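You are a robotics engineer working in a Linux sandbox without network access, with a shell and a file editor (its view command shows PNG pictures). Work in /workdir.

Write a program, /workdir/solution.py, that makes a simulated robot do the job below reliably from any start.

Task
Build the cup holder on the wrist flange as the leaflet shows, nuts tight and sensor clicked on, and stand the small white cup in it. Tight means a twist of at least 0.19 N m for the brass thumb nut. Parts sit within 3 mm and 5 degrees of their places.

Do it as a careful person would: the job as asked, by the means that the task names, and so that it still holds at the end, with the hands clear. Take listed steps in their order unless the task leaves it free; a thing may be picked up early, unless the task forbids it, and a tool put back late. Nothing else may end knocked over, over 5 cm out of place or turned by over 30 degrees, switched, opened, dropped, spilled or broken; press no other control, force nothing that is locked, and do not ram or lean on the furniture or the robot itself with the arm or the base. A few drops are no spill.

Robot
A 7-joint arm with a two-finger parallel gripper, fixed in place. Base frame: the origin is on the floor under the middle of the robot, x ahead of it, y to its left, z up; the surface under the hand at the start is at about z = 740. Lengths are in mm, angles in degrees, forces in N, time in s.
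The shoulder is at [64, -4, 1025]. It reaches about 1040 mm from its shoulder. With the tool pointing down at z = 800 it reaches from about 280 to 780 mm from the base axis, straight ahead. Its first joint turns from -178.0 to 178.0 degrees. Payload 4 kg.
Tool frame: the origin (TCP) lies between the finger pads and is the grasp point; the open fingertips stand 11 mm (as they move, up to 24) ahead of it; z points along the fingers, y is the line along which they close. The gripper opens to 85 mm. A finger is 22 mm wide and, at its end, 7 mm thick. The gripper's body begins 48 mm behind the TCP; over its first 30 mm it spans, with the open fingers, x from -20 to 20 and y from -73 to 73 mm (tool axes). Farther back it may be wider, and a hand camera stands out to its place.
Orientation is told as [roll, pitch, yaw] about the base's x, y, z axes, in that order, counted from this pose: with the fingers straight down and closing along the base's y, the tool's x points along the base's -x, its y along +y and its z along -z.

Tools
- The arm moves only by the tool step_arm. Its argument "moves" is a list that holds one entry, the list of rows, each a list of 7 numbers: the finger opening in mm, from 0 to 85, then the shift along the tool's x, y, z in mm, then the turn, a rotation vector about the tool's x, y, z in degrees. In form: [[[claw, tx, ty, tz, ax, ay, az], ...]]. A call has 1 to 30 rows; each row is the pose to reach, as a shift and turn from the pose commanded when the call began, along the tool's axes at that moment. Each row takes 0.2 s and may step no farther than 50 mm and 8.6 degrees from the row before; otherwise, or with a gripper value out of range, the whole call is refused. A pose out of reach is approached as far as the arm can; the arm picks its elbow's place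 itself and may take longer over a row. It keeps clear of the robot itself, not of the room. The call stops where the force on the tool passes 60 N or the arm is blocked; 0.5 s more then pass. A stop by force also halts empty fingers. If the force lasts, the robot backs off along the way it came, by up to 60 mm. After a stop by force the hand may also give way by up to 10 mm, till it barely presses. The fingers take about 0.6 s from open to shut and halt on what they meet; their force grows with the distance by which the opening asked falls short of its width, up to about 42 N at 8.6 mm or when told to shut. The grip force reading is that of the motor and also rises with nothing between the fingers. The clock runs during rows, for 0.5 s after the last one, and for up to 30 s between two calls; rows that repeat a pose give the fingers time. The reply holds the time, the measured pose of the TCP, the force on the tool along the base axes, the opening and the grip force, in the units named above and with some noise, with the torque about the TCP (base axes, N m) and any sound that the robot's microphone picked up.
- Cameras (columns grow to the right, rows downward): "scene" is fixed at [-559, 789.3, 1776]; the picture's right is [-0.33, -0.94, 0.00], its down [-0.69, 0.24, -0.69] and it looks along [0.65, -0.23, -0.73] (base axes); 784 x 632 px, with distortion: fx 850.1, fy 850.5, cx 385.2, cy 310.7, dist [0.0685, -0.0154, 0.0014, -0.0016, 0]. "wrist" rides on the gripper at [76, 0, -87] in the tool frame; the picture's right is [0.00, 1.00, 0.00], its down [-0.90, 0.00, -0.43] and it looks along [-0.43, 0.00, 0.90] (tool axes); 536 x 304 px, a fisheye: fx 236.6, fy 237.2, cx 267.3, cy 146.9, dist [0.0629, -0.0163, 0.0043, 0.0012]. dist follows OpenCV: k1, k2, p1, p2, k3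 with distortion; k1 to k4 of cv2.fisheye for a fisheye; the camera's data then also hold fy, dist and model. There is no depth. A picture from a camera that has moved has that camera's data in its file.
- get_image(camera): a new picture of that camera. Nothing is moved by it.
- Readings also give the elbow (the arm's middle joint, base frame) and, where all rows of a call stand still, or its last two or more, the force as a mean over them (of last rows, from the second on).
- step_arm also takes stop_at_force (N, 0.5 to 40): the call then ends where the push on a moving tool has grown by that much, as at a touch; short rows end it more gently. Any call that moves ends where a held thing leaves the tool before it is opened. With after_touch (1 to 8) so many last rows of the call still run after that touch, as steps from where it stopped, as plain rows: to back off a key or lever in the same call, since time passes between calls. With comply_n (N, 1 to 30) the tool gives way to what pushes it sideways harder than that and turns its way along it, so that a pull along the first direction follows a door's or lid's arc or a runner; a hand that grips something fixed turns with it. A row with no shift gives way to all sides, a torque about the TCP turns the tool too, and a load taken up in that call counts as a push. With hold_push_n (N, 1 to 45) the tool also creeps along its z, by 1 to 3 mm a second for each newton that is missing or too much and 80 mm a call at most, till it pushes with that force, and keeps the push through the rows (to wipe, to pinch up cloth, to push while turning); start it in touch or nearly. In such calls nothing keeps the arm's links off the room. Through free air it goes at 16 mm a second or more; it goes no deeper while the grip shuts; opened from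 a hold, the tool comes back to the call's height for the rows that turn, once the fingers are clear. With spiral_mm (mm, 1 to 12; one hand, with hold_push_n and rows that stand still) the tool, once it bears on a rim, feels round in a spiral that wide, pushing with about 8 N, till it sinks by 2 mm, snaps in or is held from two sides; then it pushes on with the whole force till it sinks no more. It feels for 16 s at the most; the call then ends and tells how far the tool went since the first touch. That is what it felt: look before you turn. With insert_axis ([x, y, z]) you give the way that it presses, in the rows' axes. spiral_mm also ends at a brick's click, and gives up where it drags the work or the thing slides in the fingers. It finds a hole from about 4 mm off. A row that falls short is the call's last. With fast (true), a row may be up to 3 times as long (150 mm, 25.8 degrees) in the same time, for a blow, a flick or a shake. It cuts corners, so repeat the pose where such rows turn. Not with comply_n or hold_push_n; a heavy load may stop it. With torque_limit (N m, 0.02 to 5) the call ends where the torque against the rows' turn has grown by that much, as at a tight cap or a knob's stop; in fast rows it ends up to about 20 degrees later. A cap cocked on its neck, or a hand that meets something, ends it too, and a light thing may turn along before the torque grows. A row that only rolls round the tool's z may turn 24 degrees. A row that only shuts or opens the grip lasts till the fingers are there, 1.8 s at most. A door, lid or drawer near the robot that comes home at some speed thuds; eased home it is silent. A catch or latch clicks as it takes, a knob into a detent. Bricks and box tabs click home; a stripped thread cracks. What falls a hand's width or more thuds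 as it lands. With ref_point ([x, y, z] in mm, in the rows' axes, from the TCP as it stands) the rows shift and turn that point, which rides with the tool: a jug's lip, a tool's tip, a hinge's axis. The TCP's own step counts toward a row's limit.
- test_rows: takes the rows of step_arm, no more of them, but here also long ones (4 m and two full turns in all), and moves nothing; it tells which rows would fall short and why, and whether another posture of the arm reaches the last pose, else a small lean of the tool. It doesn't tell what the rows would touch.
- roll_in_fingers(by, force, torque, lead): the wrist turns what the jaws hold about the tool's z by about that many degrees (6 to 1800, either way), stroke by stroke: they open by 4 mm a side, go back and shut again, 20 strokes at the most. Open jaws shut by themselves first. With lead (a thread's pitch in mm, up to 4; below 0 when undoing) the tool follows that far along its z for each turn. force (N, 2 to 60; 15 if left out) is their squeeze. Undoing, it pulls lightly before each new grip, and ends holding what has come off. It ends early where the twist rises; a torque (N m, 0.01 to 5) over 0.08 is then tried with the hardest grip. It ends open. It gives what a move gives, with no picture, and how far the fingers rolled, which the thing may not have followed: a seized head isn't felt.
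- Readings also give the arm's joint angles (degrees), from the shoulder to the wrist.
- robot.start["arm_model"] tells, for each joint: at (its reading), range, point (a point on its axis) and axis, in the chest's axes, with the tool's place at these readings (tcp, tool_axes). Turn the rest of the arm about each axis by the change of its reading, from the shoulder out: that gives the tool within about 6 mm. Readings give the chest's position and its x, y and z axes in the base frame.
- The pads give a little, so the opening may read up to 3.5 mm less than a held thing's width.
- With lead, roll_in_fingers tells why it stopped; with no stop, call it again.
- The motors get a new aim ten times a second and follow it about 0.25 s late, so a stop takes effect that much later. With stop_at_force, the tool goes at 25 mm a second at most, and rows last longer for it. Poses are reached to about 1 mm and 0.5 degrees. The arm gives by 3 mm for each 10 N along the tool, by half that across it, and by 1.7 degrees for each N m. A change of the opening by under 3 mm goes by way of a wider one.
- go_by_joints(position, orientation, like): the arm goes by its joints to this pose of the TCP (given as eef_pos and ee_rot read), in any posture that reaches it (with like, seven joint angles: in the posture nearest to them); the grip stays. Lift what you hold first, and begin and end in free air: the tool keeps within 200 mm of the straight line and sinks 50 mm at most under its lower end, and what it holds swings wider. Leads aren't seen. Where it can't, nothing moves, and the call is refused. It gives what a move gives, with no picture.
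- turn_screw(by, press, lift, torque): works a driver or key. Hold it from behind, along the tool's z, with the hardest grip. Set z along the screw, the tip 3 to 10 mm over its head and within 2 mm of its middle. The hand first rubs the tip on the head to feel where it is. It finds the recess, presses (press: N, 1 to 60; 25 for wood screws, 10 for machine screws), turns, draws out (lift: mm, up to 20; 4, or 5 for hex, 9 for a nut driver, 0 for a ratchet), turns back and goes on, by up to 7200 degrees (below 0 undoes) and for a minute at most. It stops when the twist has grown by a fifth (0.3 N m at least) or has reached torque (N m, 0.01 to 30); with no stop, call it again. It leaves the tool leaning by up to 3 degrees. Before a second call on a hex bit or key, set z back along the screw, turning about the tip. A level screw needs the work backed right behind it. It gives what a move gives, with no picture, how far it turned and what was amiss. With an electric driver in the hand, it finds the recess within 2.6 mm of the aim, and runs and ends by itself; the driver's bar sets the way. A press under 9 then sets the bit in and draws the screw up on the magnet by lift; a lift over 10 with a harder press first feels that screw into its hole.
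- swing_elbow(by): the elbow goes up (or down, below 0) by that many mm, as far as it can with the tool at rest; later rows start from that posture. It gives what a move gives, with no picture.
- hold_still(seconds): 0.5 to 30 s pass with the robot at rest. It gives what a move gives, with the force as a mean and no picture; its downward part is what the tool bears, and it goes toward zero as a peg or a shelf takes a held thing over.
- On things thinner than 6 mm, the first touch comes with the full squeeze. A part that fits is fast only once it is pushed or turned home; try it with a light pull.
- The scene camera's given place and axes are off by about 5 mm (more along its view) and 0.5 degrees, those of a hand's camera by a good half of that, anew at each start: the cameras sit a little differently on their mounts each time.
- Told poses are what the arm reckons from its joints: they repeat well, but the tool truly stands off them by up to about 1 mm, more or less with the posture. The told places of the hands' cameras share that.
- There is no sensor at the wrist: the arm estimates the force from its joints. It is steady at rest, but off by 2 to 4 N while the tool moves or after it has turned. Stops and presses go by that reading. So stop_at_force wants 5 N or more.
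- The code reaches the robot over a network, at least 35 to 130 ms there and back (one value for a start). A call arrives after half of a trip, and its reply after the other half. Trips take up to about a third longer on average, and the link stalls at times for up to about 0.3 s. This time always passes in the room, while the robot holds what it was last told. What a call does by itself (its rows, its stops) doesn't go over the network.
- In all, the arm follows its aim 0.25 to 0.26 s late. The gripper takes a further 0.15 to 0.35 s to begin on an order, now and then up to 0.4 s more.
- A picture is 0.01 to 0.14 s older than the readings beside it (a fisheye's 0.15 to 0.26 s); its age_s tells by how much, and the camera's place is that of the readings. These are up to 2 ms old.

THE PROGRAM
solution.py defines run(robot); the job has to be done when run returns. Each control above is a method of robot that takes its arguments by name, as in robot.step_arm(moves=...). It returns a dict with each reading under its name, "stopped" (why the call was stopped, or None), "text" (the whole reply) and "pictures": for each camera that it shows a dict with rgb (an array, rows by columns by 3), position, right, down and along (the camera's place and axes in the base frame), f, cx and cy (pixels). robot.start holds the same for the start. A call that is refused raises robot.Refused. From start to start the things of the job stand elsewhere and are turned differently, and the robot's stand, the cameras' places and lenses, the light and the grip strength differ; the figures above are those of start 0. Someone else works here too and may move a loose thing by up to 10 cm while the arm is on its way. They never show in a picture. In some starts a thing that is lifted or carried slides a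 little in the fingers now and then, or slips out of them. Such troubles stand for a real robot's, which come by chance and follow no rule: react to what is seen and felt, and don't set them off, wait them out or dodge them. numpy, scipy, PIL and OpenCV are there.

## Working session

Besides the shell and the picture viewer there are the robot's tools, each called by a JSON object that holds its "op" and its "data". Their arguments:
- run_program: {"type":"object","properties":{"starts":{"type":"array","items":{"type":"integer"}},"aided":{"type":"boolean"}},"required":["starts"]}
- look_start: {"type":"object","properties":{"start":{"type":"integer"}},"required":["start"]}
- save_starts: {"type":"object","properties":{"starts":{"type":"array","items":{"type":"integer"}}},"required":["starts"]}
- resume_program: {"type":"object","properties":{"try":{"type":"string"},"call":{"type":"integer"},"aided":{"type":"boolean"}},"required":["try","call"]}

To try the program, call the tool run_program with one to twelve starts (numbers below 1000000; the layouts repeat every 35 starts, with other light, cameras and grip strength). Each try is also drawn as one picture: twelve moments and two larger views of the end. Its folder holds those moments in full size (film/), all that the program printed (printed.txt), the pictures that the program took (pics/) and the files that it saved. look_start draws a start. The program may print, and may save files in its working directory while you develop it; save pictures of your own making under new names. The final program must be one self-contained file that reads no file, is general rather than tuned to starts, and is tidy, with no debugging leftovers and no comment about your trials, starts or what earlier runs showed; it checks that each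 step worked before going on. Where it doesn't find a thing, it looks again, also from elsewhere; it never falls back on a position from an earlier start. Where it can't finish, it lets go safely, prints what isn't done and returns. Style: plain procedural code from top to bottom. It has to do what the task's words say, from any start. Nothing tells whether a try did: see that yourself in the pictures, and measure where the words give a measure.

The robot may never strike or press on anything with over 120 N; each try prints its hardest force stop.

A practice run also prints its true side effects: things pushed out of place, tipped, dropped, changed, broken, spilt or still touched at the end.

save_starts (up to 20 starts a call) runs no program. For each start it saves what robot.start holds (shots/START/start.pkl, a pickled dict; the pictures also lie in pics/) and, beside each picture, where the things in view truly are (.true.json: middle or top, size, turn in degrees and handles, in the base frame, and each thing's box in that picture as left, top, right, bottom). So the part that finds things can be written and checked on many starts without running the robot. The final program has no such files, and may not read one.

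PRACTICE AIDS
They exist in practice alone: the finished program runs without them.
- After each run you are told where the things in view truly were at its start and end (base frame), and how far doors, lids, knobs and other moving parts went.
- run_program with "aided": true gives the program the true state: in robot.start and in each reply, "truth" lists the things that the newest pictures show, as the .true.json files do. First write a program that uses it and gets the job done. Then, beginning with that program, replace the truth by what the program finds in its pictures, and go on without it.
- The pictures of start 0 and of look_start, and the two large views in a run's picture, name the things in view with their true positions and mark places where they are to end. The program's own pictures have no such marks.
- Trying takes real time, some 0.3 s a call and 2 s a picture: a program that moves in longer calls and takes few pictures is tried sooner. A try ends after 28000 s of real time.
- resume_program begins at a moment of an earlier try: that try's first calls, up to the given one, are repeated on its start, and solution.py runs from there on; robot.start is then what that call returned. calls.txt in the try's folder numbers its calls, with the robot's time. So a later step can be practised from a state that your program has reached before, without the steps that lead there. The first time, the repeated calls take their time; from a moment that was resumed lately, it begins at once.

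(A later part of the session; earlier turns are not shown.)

View /workdir/v/m0.png

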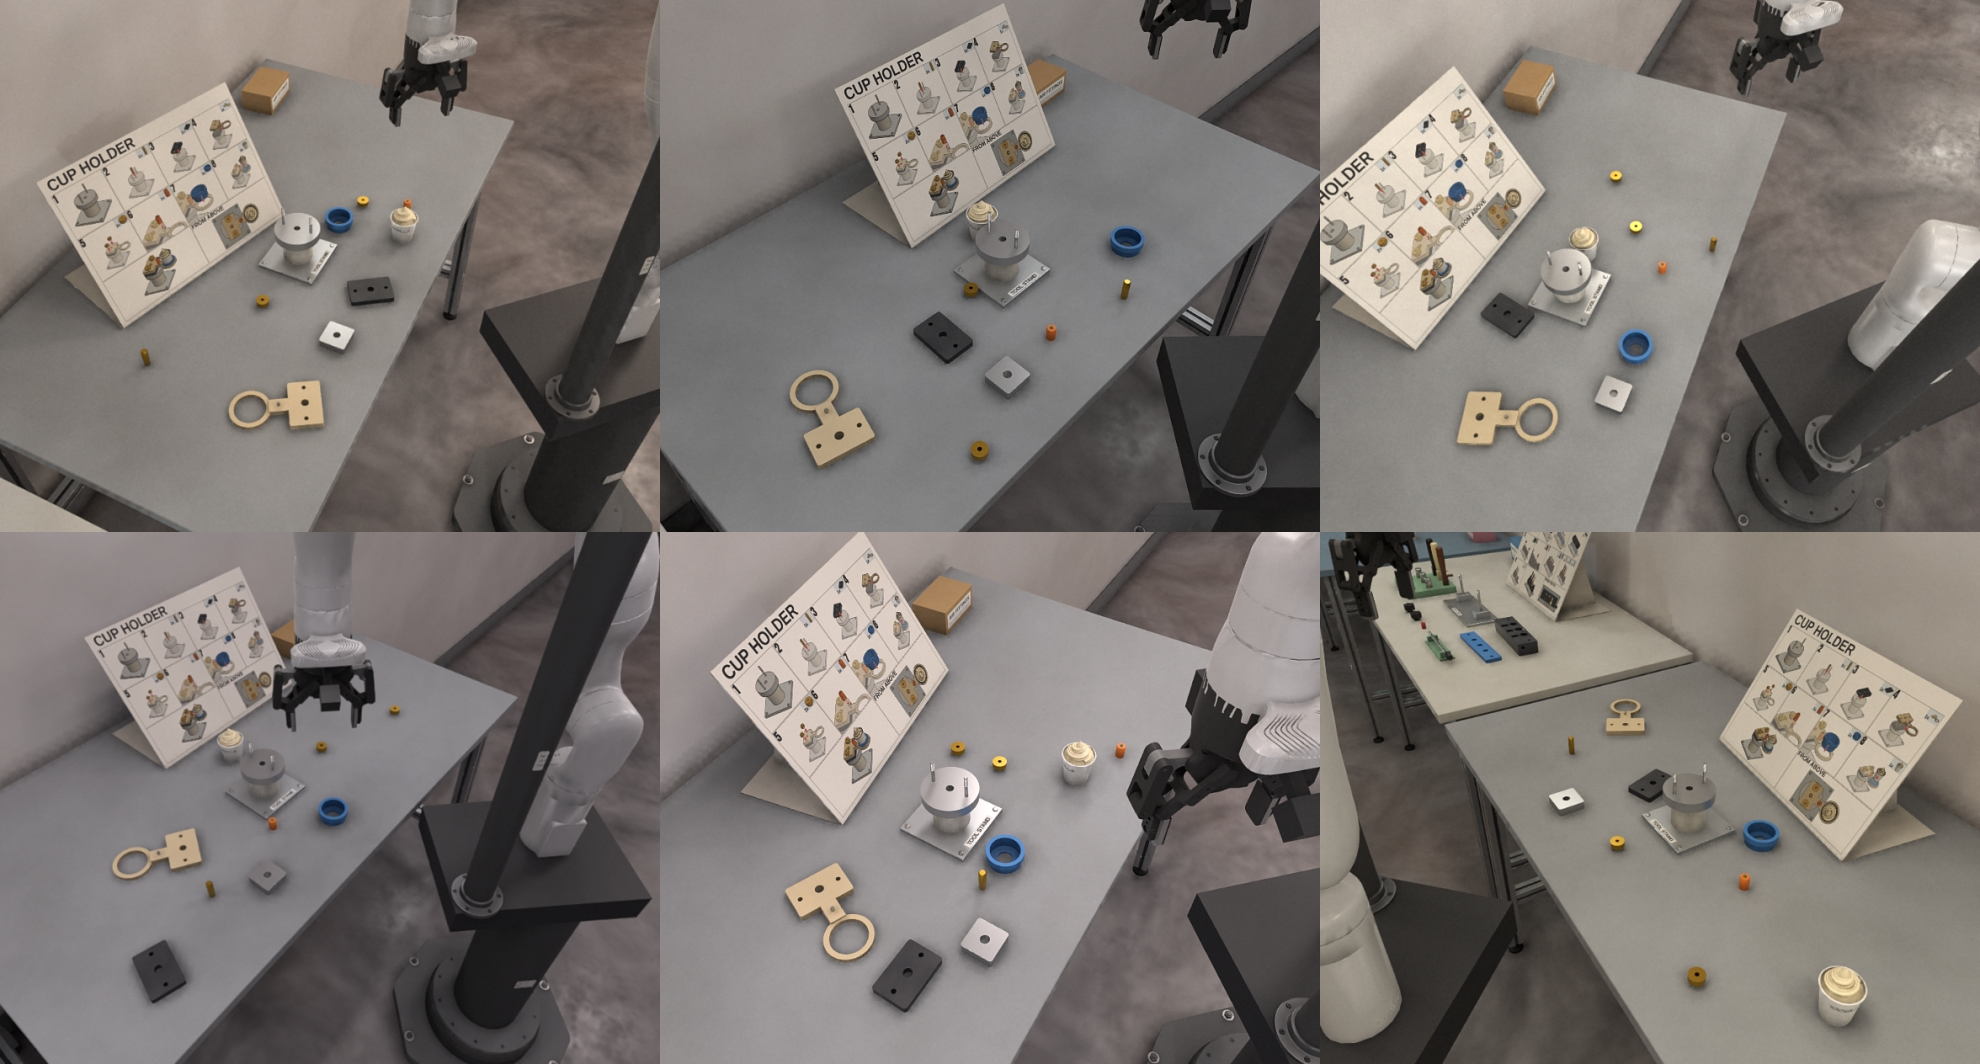

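View /workdir/v/leaf.png

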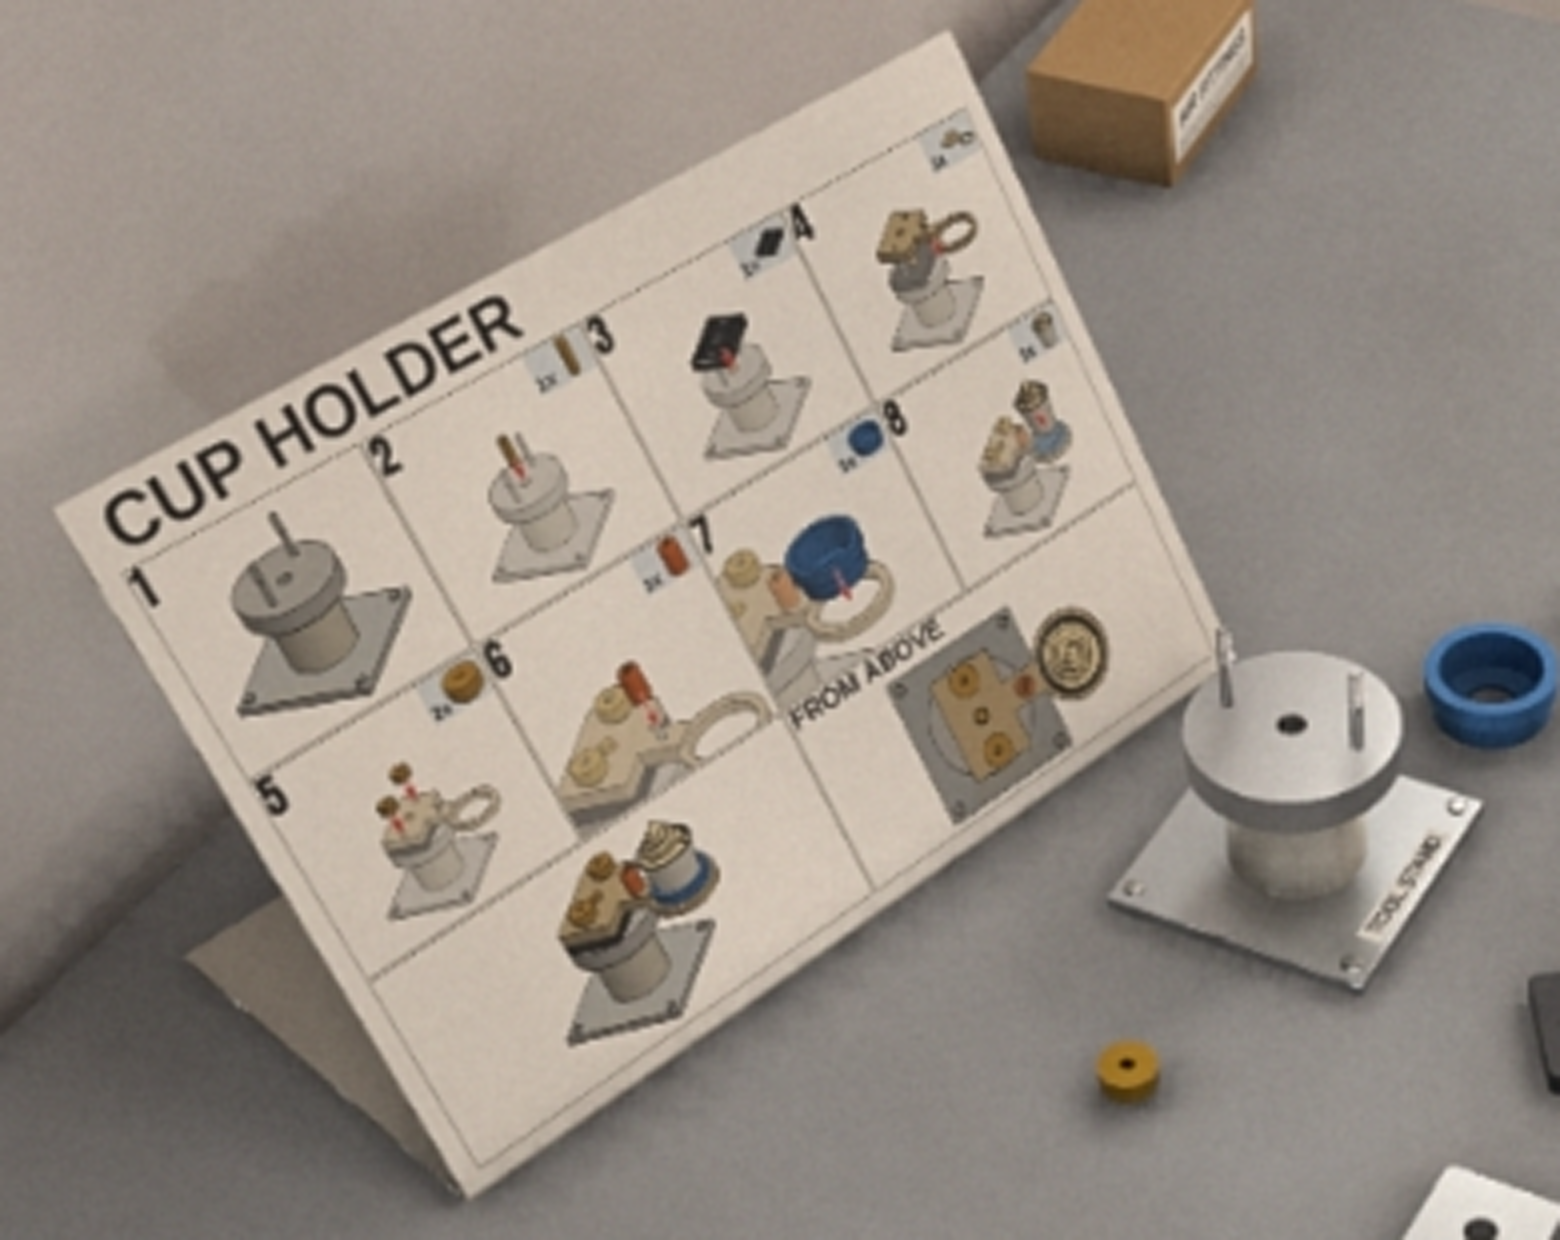

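View /workdir/v/m1.png

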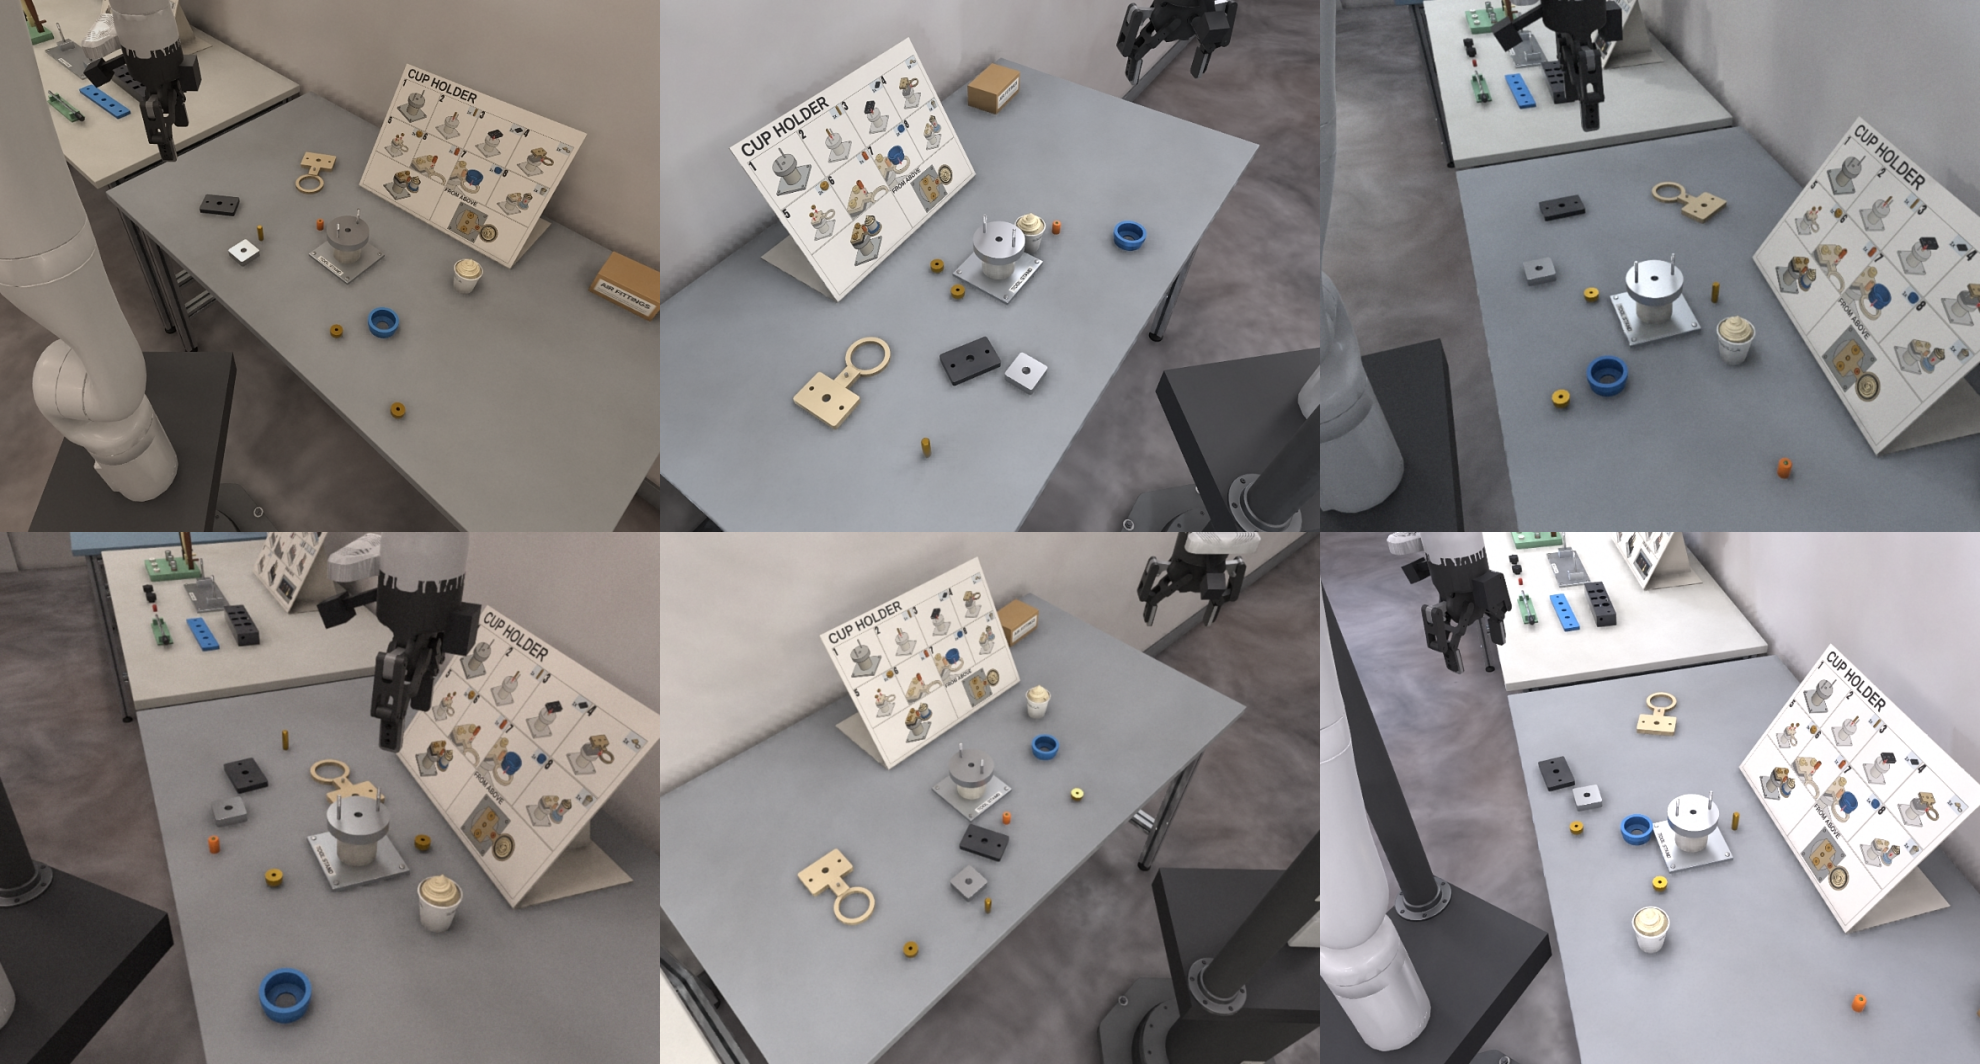

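View /workdir/v/m2.png

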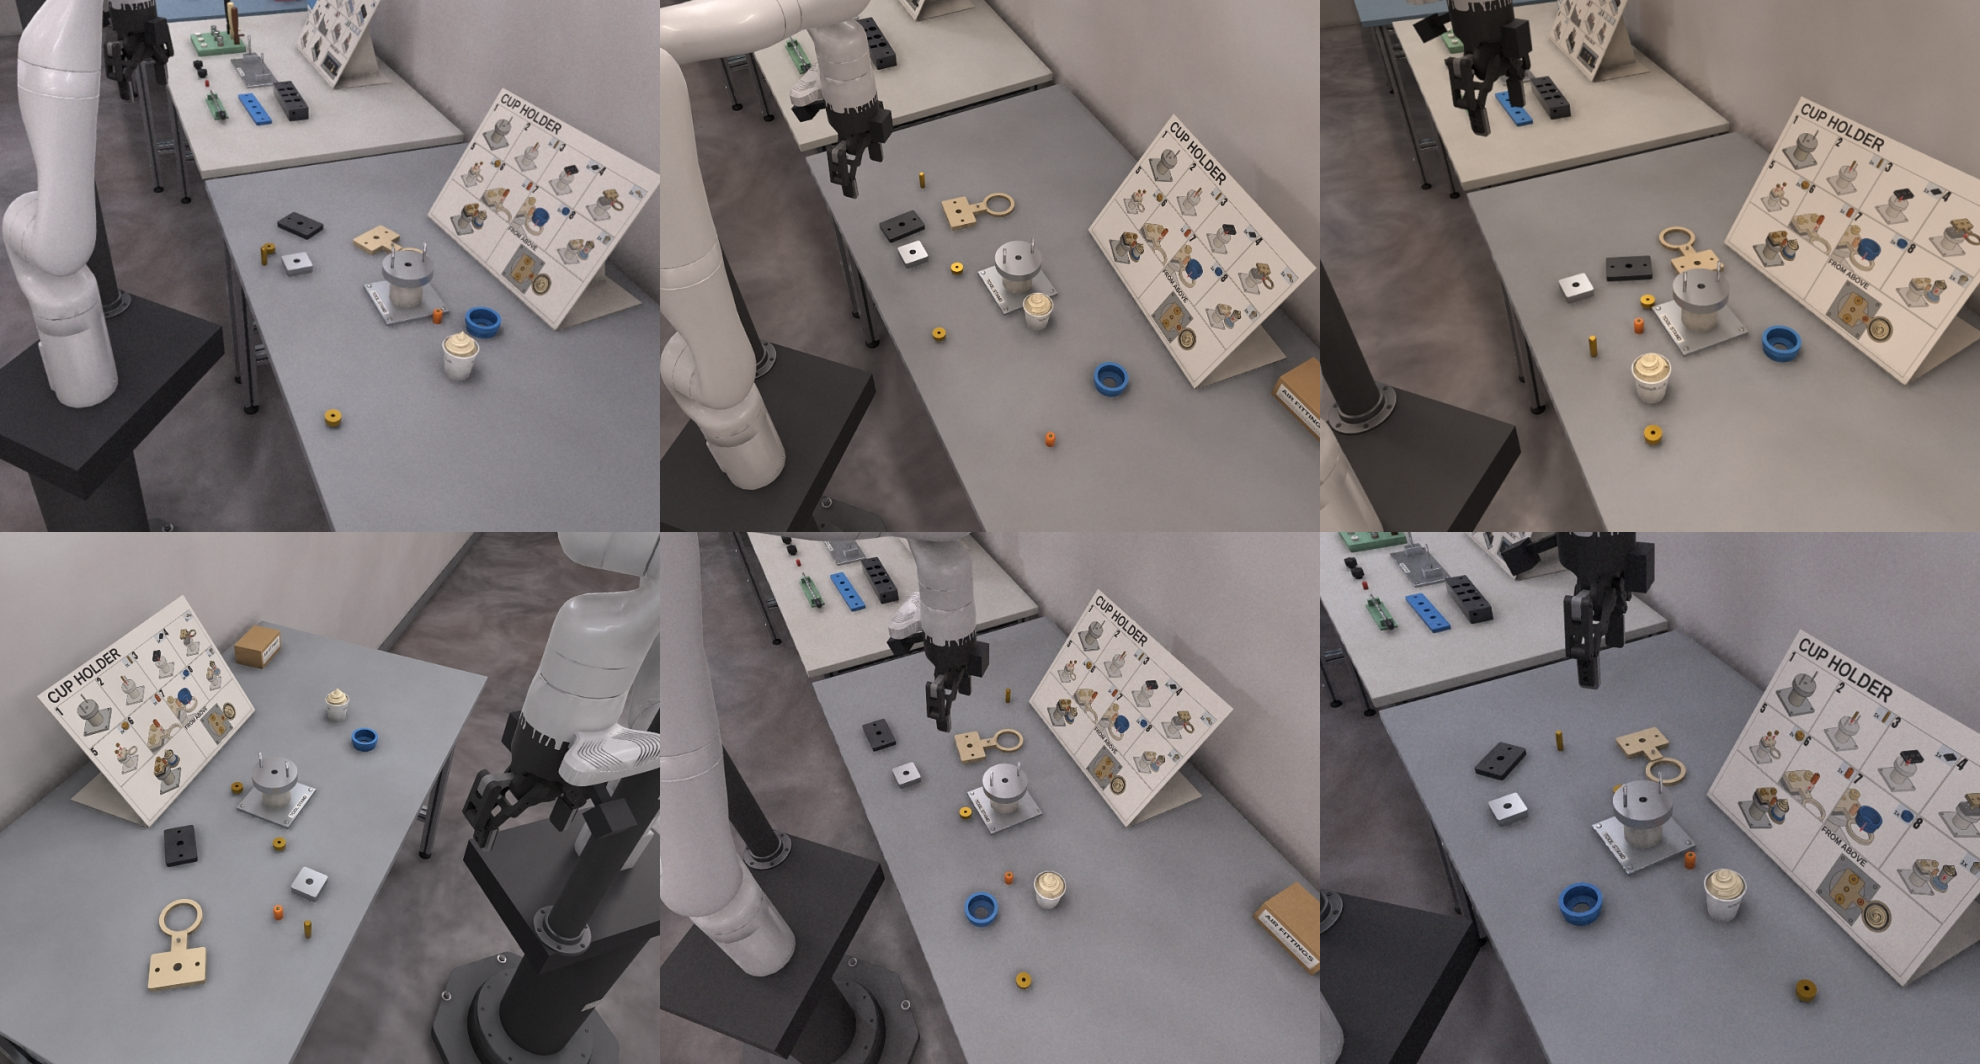

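```bash
cd /workdir; python3 -c "
import pickle,json,numpy as np
sh={'brass centring pin':'pin','black spacer plate':'spc','beige ring arm':'arm','blue ring liner':'lin','small white vanilla cup':'cup','brass thumb nut':'nut','orange cup sensor':'sen','steel pin block':'blk'}
for i in range(35):
    t=json.load(open(f'shots/{i}/pics/000_scene.true.json'))['things']
    print(i,' '.join('%s(%d,%d,%d|%d)'%(sh.get(x['name'],x['name']),*x['centre'],x['yaw']) for x in t))
print(json.load(open(f'shots/16/pics/000_scene.true.json')))
"
```

```text
0 pin(255,834,760|-40) spc(277,401,746|169) arm(90,648,750|76) lin(479,391,752|-124) cup(400,280,781|-135) nut(318,605,747|-83) nut(521,320,747|-49) sen(476,235,751|-175) blk(191,502,748|-45)
1 pin(248,264,760|103) spc(165,565,746|132) arm(33,729,750|31) lin(371,241,752|-55) cup(406,500,781|34) nut(-36,510,747|170) nut(262,520,747|-103) sen(167,394,751|135)
2 pin(360,172,760|-179) spc(377,590,746|123) arm(187,637,750|-116) lin(220,399,752|-14) cup(452,410,781|1) nut(467,294,747|-36) nut(613,280,747|152) sen(355,285,751|15)
3 pin(-9,636,760|20) spc(-142,711,746|119) arm(83,743,750|103) lin(155,402,752|130) cup(353,607,781|66) nut(358,406,747|-9) nut(476,213,747|70) sen(137,525,751|-98) blk(14,537,748|-45)
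4 pin(247,519,760|128) spc(135,648,746|-136) arm(249,734,750|-158) lin(289,474,752|38) cup(427,312,781|-174) nut(479,433,747|146) nut(531,495,747|122) sen(457,220,751|-80) blk(156,537,748|-45)
5 pin(103,637,760|98) spc(295,562,746|-27) arm(168,812,750|106) lin(511,454,752|99) cup(636,146,781|22) nut(459,145,747|79) nut(280,377,747|49) sen(498,338,751|-130) blk(156,467,748|-45)
6 pin(188,516,760|142) spc(79,626,746|82) arm(302,752,750|-103) lin(449,278,752|84) cup(624,382,781|94) nut(358,259,747|58) nut(462,98,747|-44) sen(322,555,751|33) blk(156,467,748|-45)
7 pin(92,596,760|-10) spc(230,513,746|-164) arm(237,701,750|-43) lin(448,172,752|-16) cup(467,363,781|-40) nut(438,541,747|165) nut(371,512,747|54) sen(496,302,751|72)
8 pin(608,158,760|75) spc(421,506,746|-88) arm(670,458,750|122) lin(389,49,752|-112) cup(586,38,781|122) nut(317,33,747|-91) nut(411,230,747|-91) sen(563,-163,751|114) blk(340,320,748|-90)
9 pin(104,651,760|156) spc(87,535,746|-130) arm(250,587,750|143) lin(372,165,752|32) cup(492,361,781|91) nut(263,329,747|86) nut(429,495,747|52) sen(147,350,751|-61) leaflet(507,644,873|-47)
10 pin(69,537,760|-143) spc(212,545,746|159) arm(108,803,750|-137) lin(462,413,752|-155) cup(587,425,781|-137) nut(331,354,747|133) nut(-7,666,747|24) sen(267,501,751|19)
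11 pin(331,574,760|-134) spc(-47,533,746|51) arm(35,825,750|112) lin(179,471,752|147) cup(313,282,781|110) nut(275,384,747|-3) nut(78,423,747|161) sen(624,336,751|59) blk(50,502,748|-45)
12 pin(129,412,760|100) spc(126,562,746|-101) arm(337,568,750|-19) lin(564,420,752|-43) cup(562,296,781|118) nut(434,108,747|77) nut(116,452,747|41) sen(489,402,751|116) blk(191,431,748|-45)
13 pin(56,708,760|85) spc(65,572,746|140) arm(205,679,750|37) lin(572,336,752|80) cup(410,424,781|-108) nut(221,494,747|168) nut(248,330,747|-1) sen(503,191,751|77) blk(120,502,748|-45)
14 pin(212,374,760|-50) spc(187,587,746|-66) arm(269,675,750|132) lin(485,487,752|-147) cup(323,336,781|23) nut(352,262,747|140) nut(252,510,747|-89) sen(260,449,751|-3) blk(120,502,748|-45)
15 pin(63,569,760|54) spc(319,741,746|-94) arm(120,768,750|-10) lin(494,300,752|142) cup(609,327,781|-23) nut(435,609,747|-95) nut(260,565,747|-150) sen(115,605,751|132)
16 pin(254,741,760|113) spc(5,526,746|-135) arm(262,586,750|34) lin(384,183,752|79) cup(491,249,781|-65) nut(280,376,747|-135) nut(492,90,747|-121) sen(411,261,751|-64) blk(120,431,748|-45) leaflet(521,672,873|-46)
17 pin(141,614,760|-35) spc(54,549,746|173) arm(315,628,750|-49) lin(300,272,752|34) cup(490,321,781|-109) nut(284,518,747|122) nut(610,218,747|-44) sen(429,393,751|74) blk(120,431,748|-45) leaflet(641,474,873|-44)
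18 pin(173,642,760|73) spc(51,665,746|-169) arm(284,584,750|156) lin(447,230,752|-158) cup(464,372,781|-117) nut(131,609,747|57) nut(550,192,747|-33) sen(575,348,751|146) blk(156,467,748|-45)
19 pin(480,373,760|-115) spc(283,469,746|100) arm(262,679,750|122) lin(479,153,752|-131) cup(605,363,781|44) nut(541,275,747|120) nut(673,191,747|8) sen(451,331,751|103)
20 pin(393,643,760|-180) spc(237,573,746|174) arm(155,819,750|-156) lin(324,380,752|-160) cup(458,166,781|37) nut(91,563,747|-92) nut(503,418,747|75) sen(496,235,751|74)
21 pin(183,616,760|-118) spc(-5,694,746|-94) arm(108,850,750|41) lin(478,352,752|-141) cup(285,375,781|-28) nut(223,673,747|-172) nut(237,571,747|-89) sen(450,231,751|37) blk(85,608,748|-45)
22 pin(112,672,760|23) spc(98,453,746|138) arm(-8,837,750|64) lin(257,240,752|14) cup(349,478,781|57) nut(363,376,747|-153) nut(383,574,747|-127) sen(300,662,751|-135)
23 pin(238,492,760|99) spc(23,654,746|103) arm(288,724,750|-140) lin(359,343,752|-68) cup(374,212,781|132) nut(470,372,747|67) nut(546,380,747|74) sen(285,593,751|66) blk(156,467,748|-45)
24 pin(223,783,760|62) spc(-29,780,746|128) arm(221,602,750|-131) lin(153,420,752|19) cup(319,258,781|-158) nut(99,601,747|155) nut(380,338,747|102) sen(483,408,751|29) blk(49,502,748|-45)
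25 pin(211,314,760|144) spc(131,718,746|-54) arm(315,595,750|70) lin(333,220,752|-90) cup(424,311,781|118) nut(-1,582,747|-73) nut(555,414,747|6) sen(566,201,751|-84) blk(120,431,748|-45)
26 pin(386,195,760|72) spc(14,541,746|172) arm(259,740,750|67) lin(261,288,752|-118) cup(565,204,781|-77) nut(480,382,747|-50) nut(513,273,747|111) sen(448,74,751|63) blk(156,396,748|-45)
27 pin(433,471,760|117) spc(202,480,746|87) arm(109,868,750|65) lin(345,368,752|56) cup(388,263,781|-26) nut(324,666,747|-92) nut(130,666,747|162) sen(317,442,751|136) blk(85,537,748|-45)
28 pin(143,667,760|106) spc(45,640,746|113) arm(234,775,750|-176) lin(224,491,752|21) cup(422,448,781|-128) nut(344,470,747|-71) nut(548,419,747|-91) sen(426,596,751|118) blk(156,537,748|-45)
29 pin(293,171,760|176) spc(54,660,746|-69) arm(227,552,750|54) lin(448,371,752|171) cup(403,98,781|18) nut(72,366,747|-67) nut(500,213,747|-67) sen(505,272,751|105)
30 pin(229,798,760|72) spc(146,518,746|8) arm(334,574,750|144) lin(640,200,752|-134) cup(754,217,781|-120) nut(415,226,747|68) nut(512,175,747|-127) sen(519,370,751|-10)
31 pin(507,282,760|-42) spc(710,299,746|-87) arm(541,459,750|-72) lin(819,116,752|-166) cup(837,-42,781|-93) nut(701,73,747|167) nut(581,115,747|85) sen(611,319,751|-75) blk(438,184,748|-45)
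32 pin(49,669,760|-115) spc(294,604,746|-78) arm(184,755,750|143) lin(546,205,752|-16) cup(616,434,781|147) nut(242,421,747|-82) nut(333,389,747|92) sen(396,443,751|147) blk(156,537,748|-45)
33 pin(232,325,760|-126) spc(41,620,746|115) arm(178,729,750|81) lin(564,357,752|83) cup(416,598,781|-33) nut(475,270,747|-5) nut(467,409,747|92) sen(490,179,751|8) blk(120,502,748|-45)
34 pin(191,588,760|10) spc(312,607,746|-174) arm(305,769,750|49) lin(332,376,752|-148) cup(480,335,781|-150) nut(342,473,747|-3) nut(198,664,747|124) sen(516,502,751|20) blk(226,537,748|-45)
{'time_s': 0.0, 'things': [{'name': 'brass centring pin', 'centre': [254.0, 741.0, 760.0], 'size': [12.0, 12.0, 40.0], 'yaw': 113.0, 'tilt': 0, 'foot_top_z': [740.0, 780.0], 'box': [410, 186, 417, 204]}, {'name': 'black spacer plate', 'centre': [5.0, 526.0, 746.0], 'size': [56.0, 84.0, 12.0], 'yaw': -135.0, 'tilt': 0, 'foot_top_z': [740.0, 752.0], 'box': [240, 222, 280, 261]}, {'name': 'beige ring arm', 'centre': [262.0, 586.0, 750.0], 'size': [155.0, 84.0, 20.0], 'yaw': 34.0, 'tilt': 0, 'foot_top_z': [740.0, 759.0], 'box': [350, 234, 431, 276]}, {'name': 'blue ring liner', 'centre': [384.0, 183.0, 752.0], 'size': [60.0, 60.0, 24.0], 'yaw': 79.0, 'tilt': 0, 'foot_top_z': [740.0, 764.0], 'box': [362, 428, 401, 469]}, {'name': 'small white vanilla cup', 'centre': [491.0, 249.0, 781.0], 'size': [57.0, 57.0, 81.0], 'yaw': -65.0, 'tilt': 0, 'foot_top_z': [740.0, 821.0], 'box': [444, 403, 483, 447]}, {'name': 'brass thumb nut', 'centre': [280.0, 376.0, 747.0], 'size': [25.0, 25.0, 15.0], 'yaw': -135.0, 'tilt': 0, 'foot_top_z': [740.0, 755.0], 'box': [355, 327, 370, 341]}, {'name': 'brass thumb nut', 'centre': [492.0, 90.0, 747.0], 'size': [25.0, 25.0, 15.0], 'yaw': -121.0, 'tilt': 0, 'foot_top_z': [740.0, 755.0], 'box':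 [422, 523, 441, 544]}, {'name': 'orange cup sensor', 'centre': [411.0, 261.0, 751.0], 'size': [16.0, 16.0, 23.0], 'yaw': -64.0, 'tilt': 0, 'foot_top_z': [740.0, 763.0], 'box': [409, 403, 420, 419]}, {'name': 'steel pin block', 'centre': [120.0, 431.0, 748.0], 'size': [50.0, 50.0, 16.0], 'yaw': -45.0, 'tilt': 0, 'foot_top_z': [740.0, 756.0], 'box': [275, 274, 310, 305]}, {'name': 'leaflet', 'centre': [521.0, 672.0, 873.0], 'size': [420.0, 193.0, 265.0], 'yaw': -46.0, 'tilt': 0, 'foot_top_z': [740.0, 1005.0], 'box': [438, 65, 684, 353]}]}
```

{"op": "look_start", "data": {"start": 1}}

```text
time_s: 0.0
eef_pos: [416.1, 196.3, 1098.7]
ee_rot: [0.0, 0.0, 0.0]
wrist_force: [0.0, 0.0, 0.0]
wrist_torque: [0.0, 0.0, 0.0]
width: 85.1
gripper_force: 0.1
joint angles: [-1.3, 17.0, -41.6, 81.1, 11.3, 86.1, 140.2]
elbow: [178.9, -9.8, 1428.2]
chest position: [0.1, -0.1, 1024.8]
chest axes: [[1.0, 0.0, 0.0], [0.0, 1.0, 0.0], [0.0, 0.0, 1.0]]
pictures: runs/003_start1/pics/000_scene.png, runs/003_start1/pics/000_wrist.png
```

View /workdir/runs/003_start1/pics/000_scene.png

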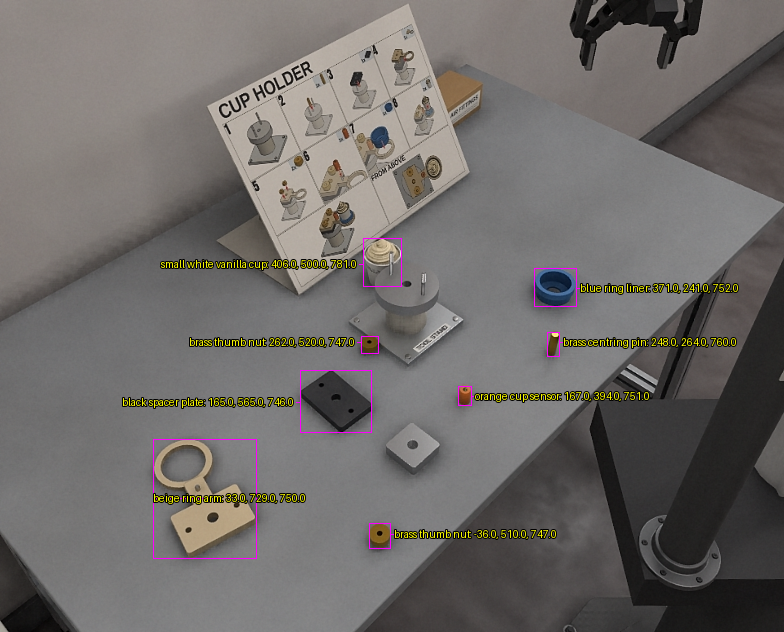

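```bash
cd /workdir; cat > mont.py <<'E'
import pickle,sys,numpy as np,cv2
rng=list(range(18,35))+[8]
ims=[pickle.load(open(f'shots/{i}/start.pkl','rb'))['pictures']['scene']['rgb'] for i in rng]
ims=[cv2.putText(cv2.resize(i,(392,316),interpolation=cv2.INTER_AREA),str(k),(5,25),0,0.8,(255,0,0),2) for i,k in zip(ims,rng)]
ims+= [ims[0]*0]*2
m=np.vstack([np.hstack(ims[j:j+5]) for j in range(0,20,5)])
cv2.imwrite(f'v/m.png',m[:,:,::-1])
E
python3 mont.py; ls -R runs
```

```text
runs:
003_start1

runs/003_start1:
pics

runs/003_start1/pics:
000_scene.json
000_scene.png
000_wrist.json
000_wrist.png
```

View /workdir/v/m.png

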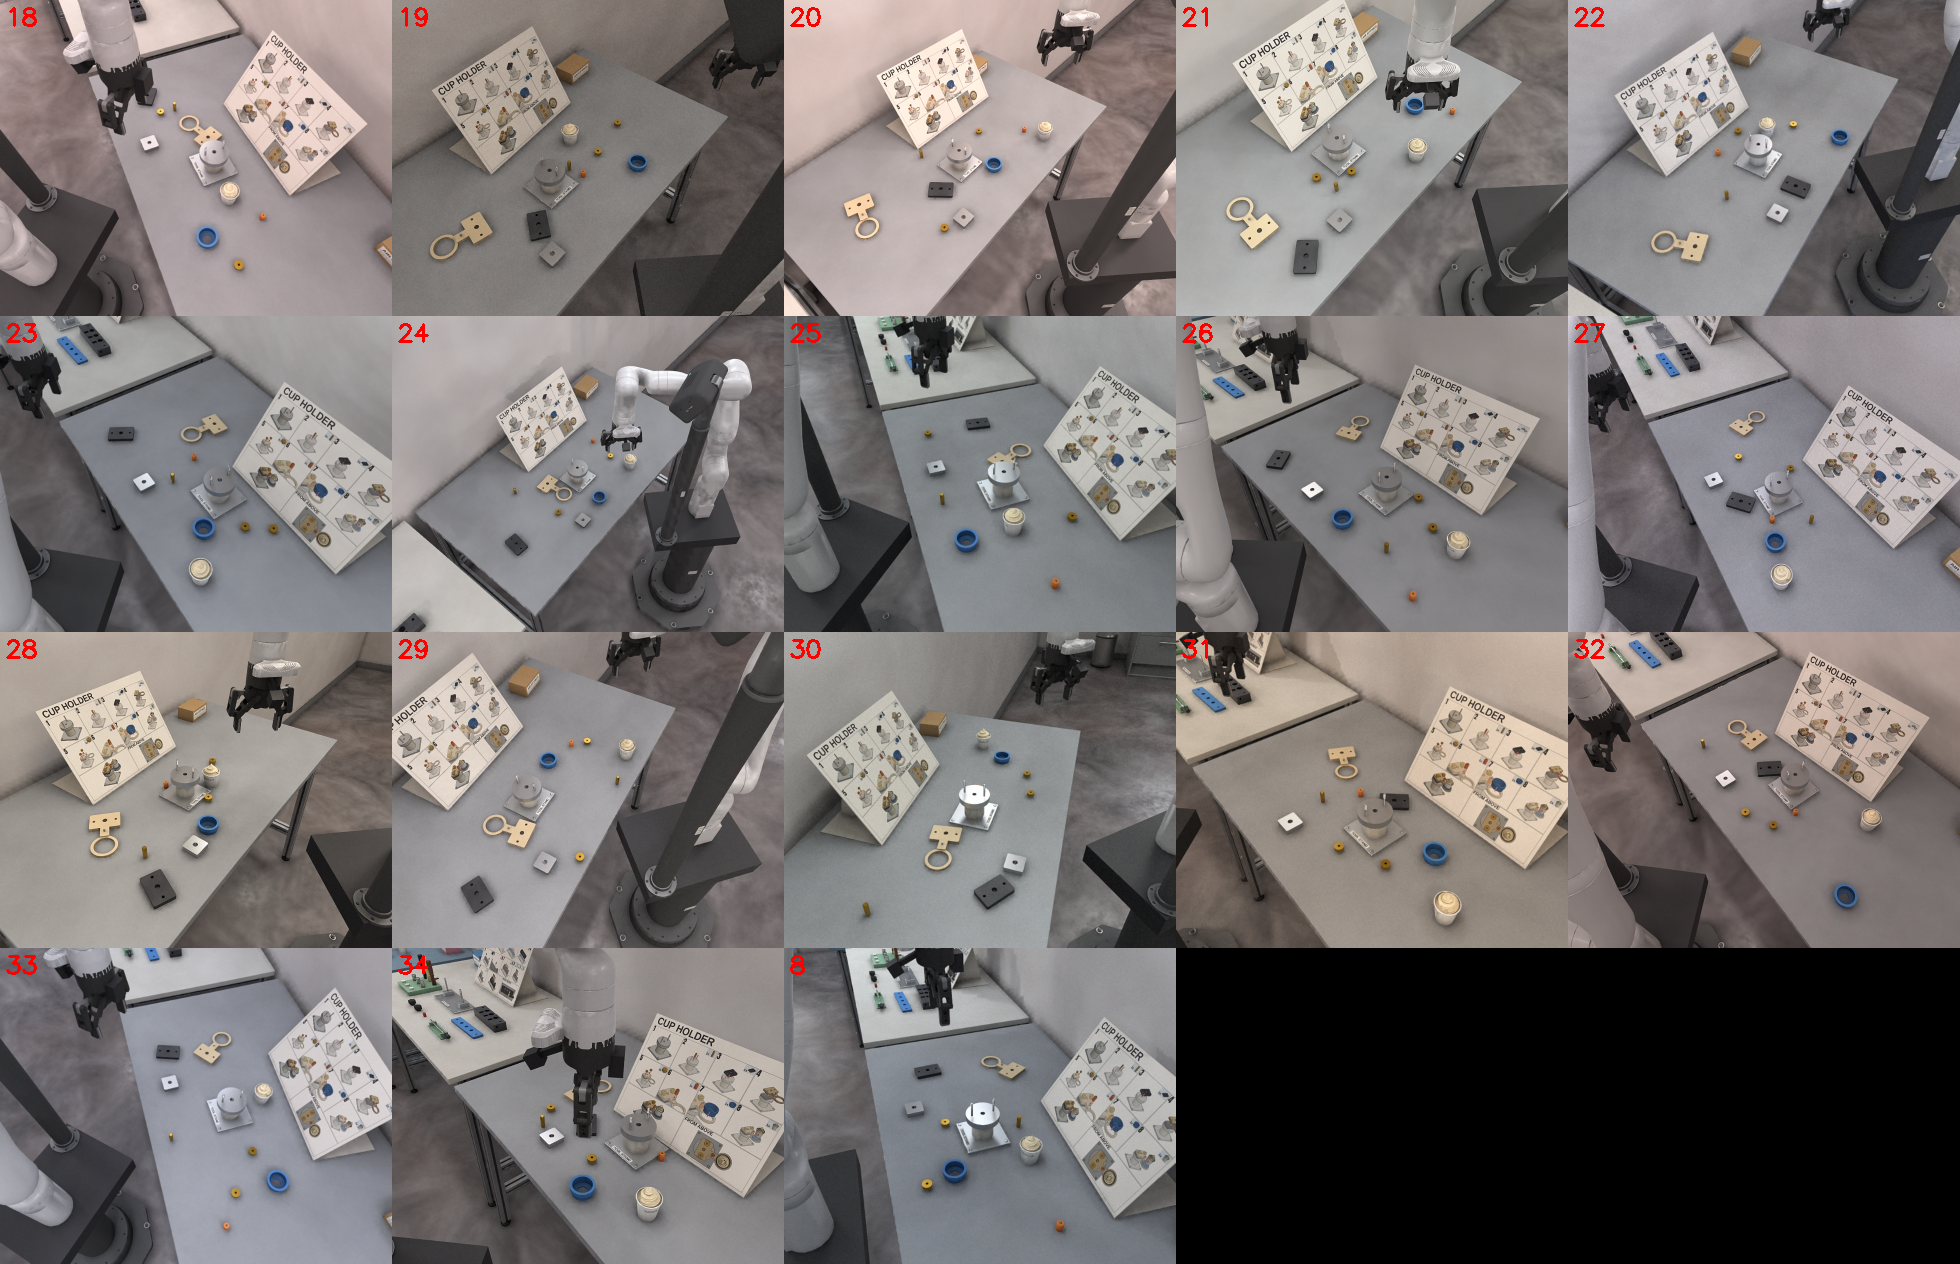

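```bash
cd /workdir; cat > geo.py <<'E'
import numpy as np, cv2, pickle, json
from scipy.spatial.transform import Rotation as Rot
R0=np.diag([-1.,1,-1])
def axes(p):
    M=np.array([p['right'],p['down'],p['along']],float).T
    u,_,v=np.linalg.svd(M); return u@v
def proj(p,P):
    c=(np.asarray(P,float)-p['position'])@axes(p)
    d=p['dist']
    if p['model']=='fisheye':
        r=np.hypot(c[...,0],c[...,1])+1e-12; t=np.arctan2(r,c[...,2]); t2=t*t
        s=t*(1+t2*(d[0]+t2*(d[1]+t2*(d[2]+t2*d[3]))))/r
        x,y=c[...,0]*s,c[...,1]*s
    else:
        a,b=c[...,0]/c[...,2],c[...,1]/c[...,2]; r2=a*a+b*b
        k=1+r2*(d[0]+r2*(d[1]+r2*d[4]))
        x=a*k+2*d[2]*a*b+d[3]*(r2+2*a*a); y=b*k+d[2]*(r2+2*b*b)+2*d[3]*a*b
    return np.stack([p['f']*x+p['cx'],p['fy']*y+p['cy']],-1)
def rays(p,uv):
    uv=np.asarray(uv,float).reshape(-1,1,2)
    K=np.array([[p['f'],0,p['cx']],[0,p['fy'],p['cy']],[0,0,1]])
    n=(cv2.fisheye.undistortPoints(uv,K,np.array(p['dist'],float)) if p['model']=='fisheye' else cv2.undistortPoints(uv,K,np.array(p['dist'],float))).reshape(-1,2)
    r=np.c_[n,np.ones(len(n))]@axes(p).T
    return r/np.linalg.norm(r,axis=1)[:,None]
def onz(p,uv,z):
    r=rays(p,uv); return p['position']+r*((z-p['position'][2])/r[:,2])[:,None]
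def tri(ps,uvs):
    A=0;b=0
    for p,uv in zip(ps,uvs):
        r=rays(p,uv)[0]; M=np.eye(3)-np.outer(r,r); A=A+M; b=b+M@p['position']
    return np.linalg.solve(A,b)
def ortho(p,c,half,res,z,yaw=0):
    n=int(2*half/res); g=(np.arange(n)-(n-1)/2)*res
    X,Y=np.meshgrid(g,-g); a=np.radians(yaw)
    P=np.stack([c[0]+X*np.cos(a)-Y*np.sin(a),c[1]+X*np.sin(a)+Y*np.cos(a),0*X+z],-1)
    uv=proj(p,P).astype(np.float32)
    return cv2.remap(p['rgb'],uv[...,0],uv[...,1],cv2.INTER_CUBIC)
def start(i): return pickle.load(open(f'/workdir/shots/{i}/start.pkl','rb'))
def truth(i): return json.load(open(f'/workdir/shots/{i}/pics/000_scene.true.json'))['things']
def save(n,im): cv2.imwrite('/workdir/v/'+n+'.png',im[:,:,::-1] if im.ndim==3 else im)
def grid(ims,n):
    ims=list(ims); 
    while len(ims)%n: ims.append(ims[0]*0)
    return np.vstack([np.hstack(ims[j:j+n]) for j in range(0,len(ims),n)])
E
python3 -c "
from geo import *
s=start(0);p=s['pictures']
print(onz(p['scene'],[[307,314],[369,337],[400,290]],748))
for z in (790,800,810,820): print(onz(p['scene'],[[352.7,270.7]],z))
print(onz(p['scene'],[[147,389],[337,252]],740))
save('t',np.hstack([ortho(p['scene'],(350,450),450,1,740),ortho(p['wrist'],(350,450),450,1,740)]))
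"
```

```text
[[396.24333534 593.45594179 748.        ]
 [313.95189272 512.59449908 748.        ]
 [398.22918517 428.71561957 748.        ]]
[[427.91409239 502.63182236 790.        ]]
[[417.90482167 505.53920753 800.        ]]
[[407.89555096 508.4465927  810.        ]]
[[397.88628025 511.35397787 820.        ]]
[[332.08626958 865.43334315 740.        ]
 [533.31584932 499.95763638 740.        ]]
```

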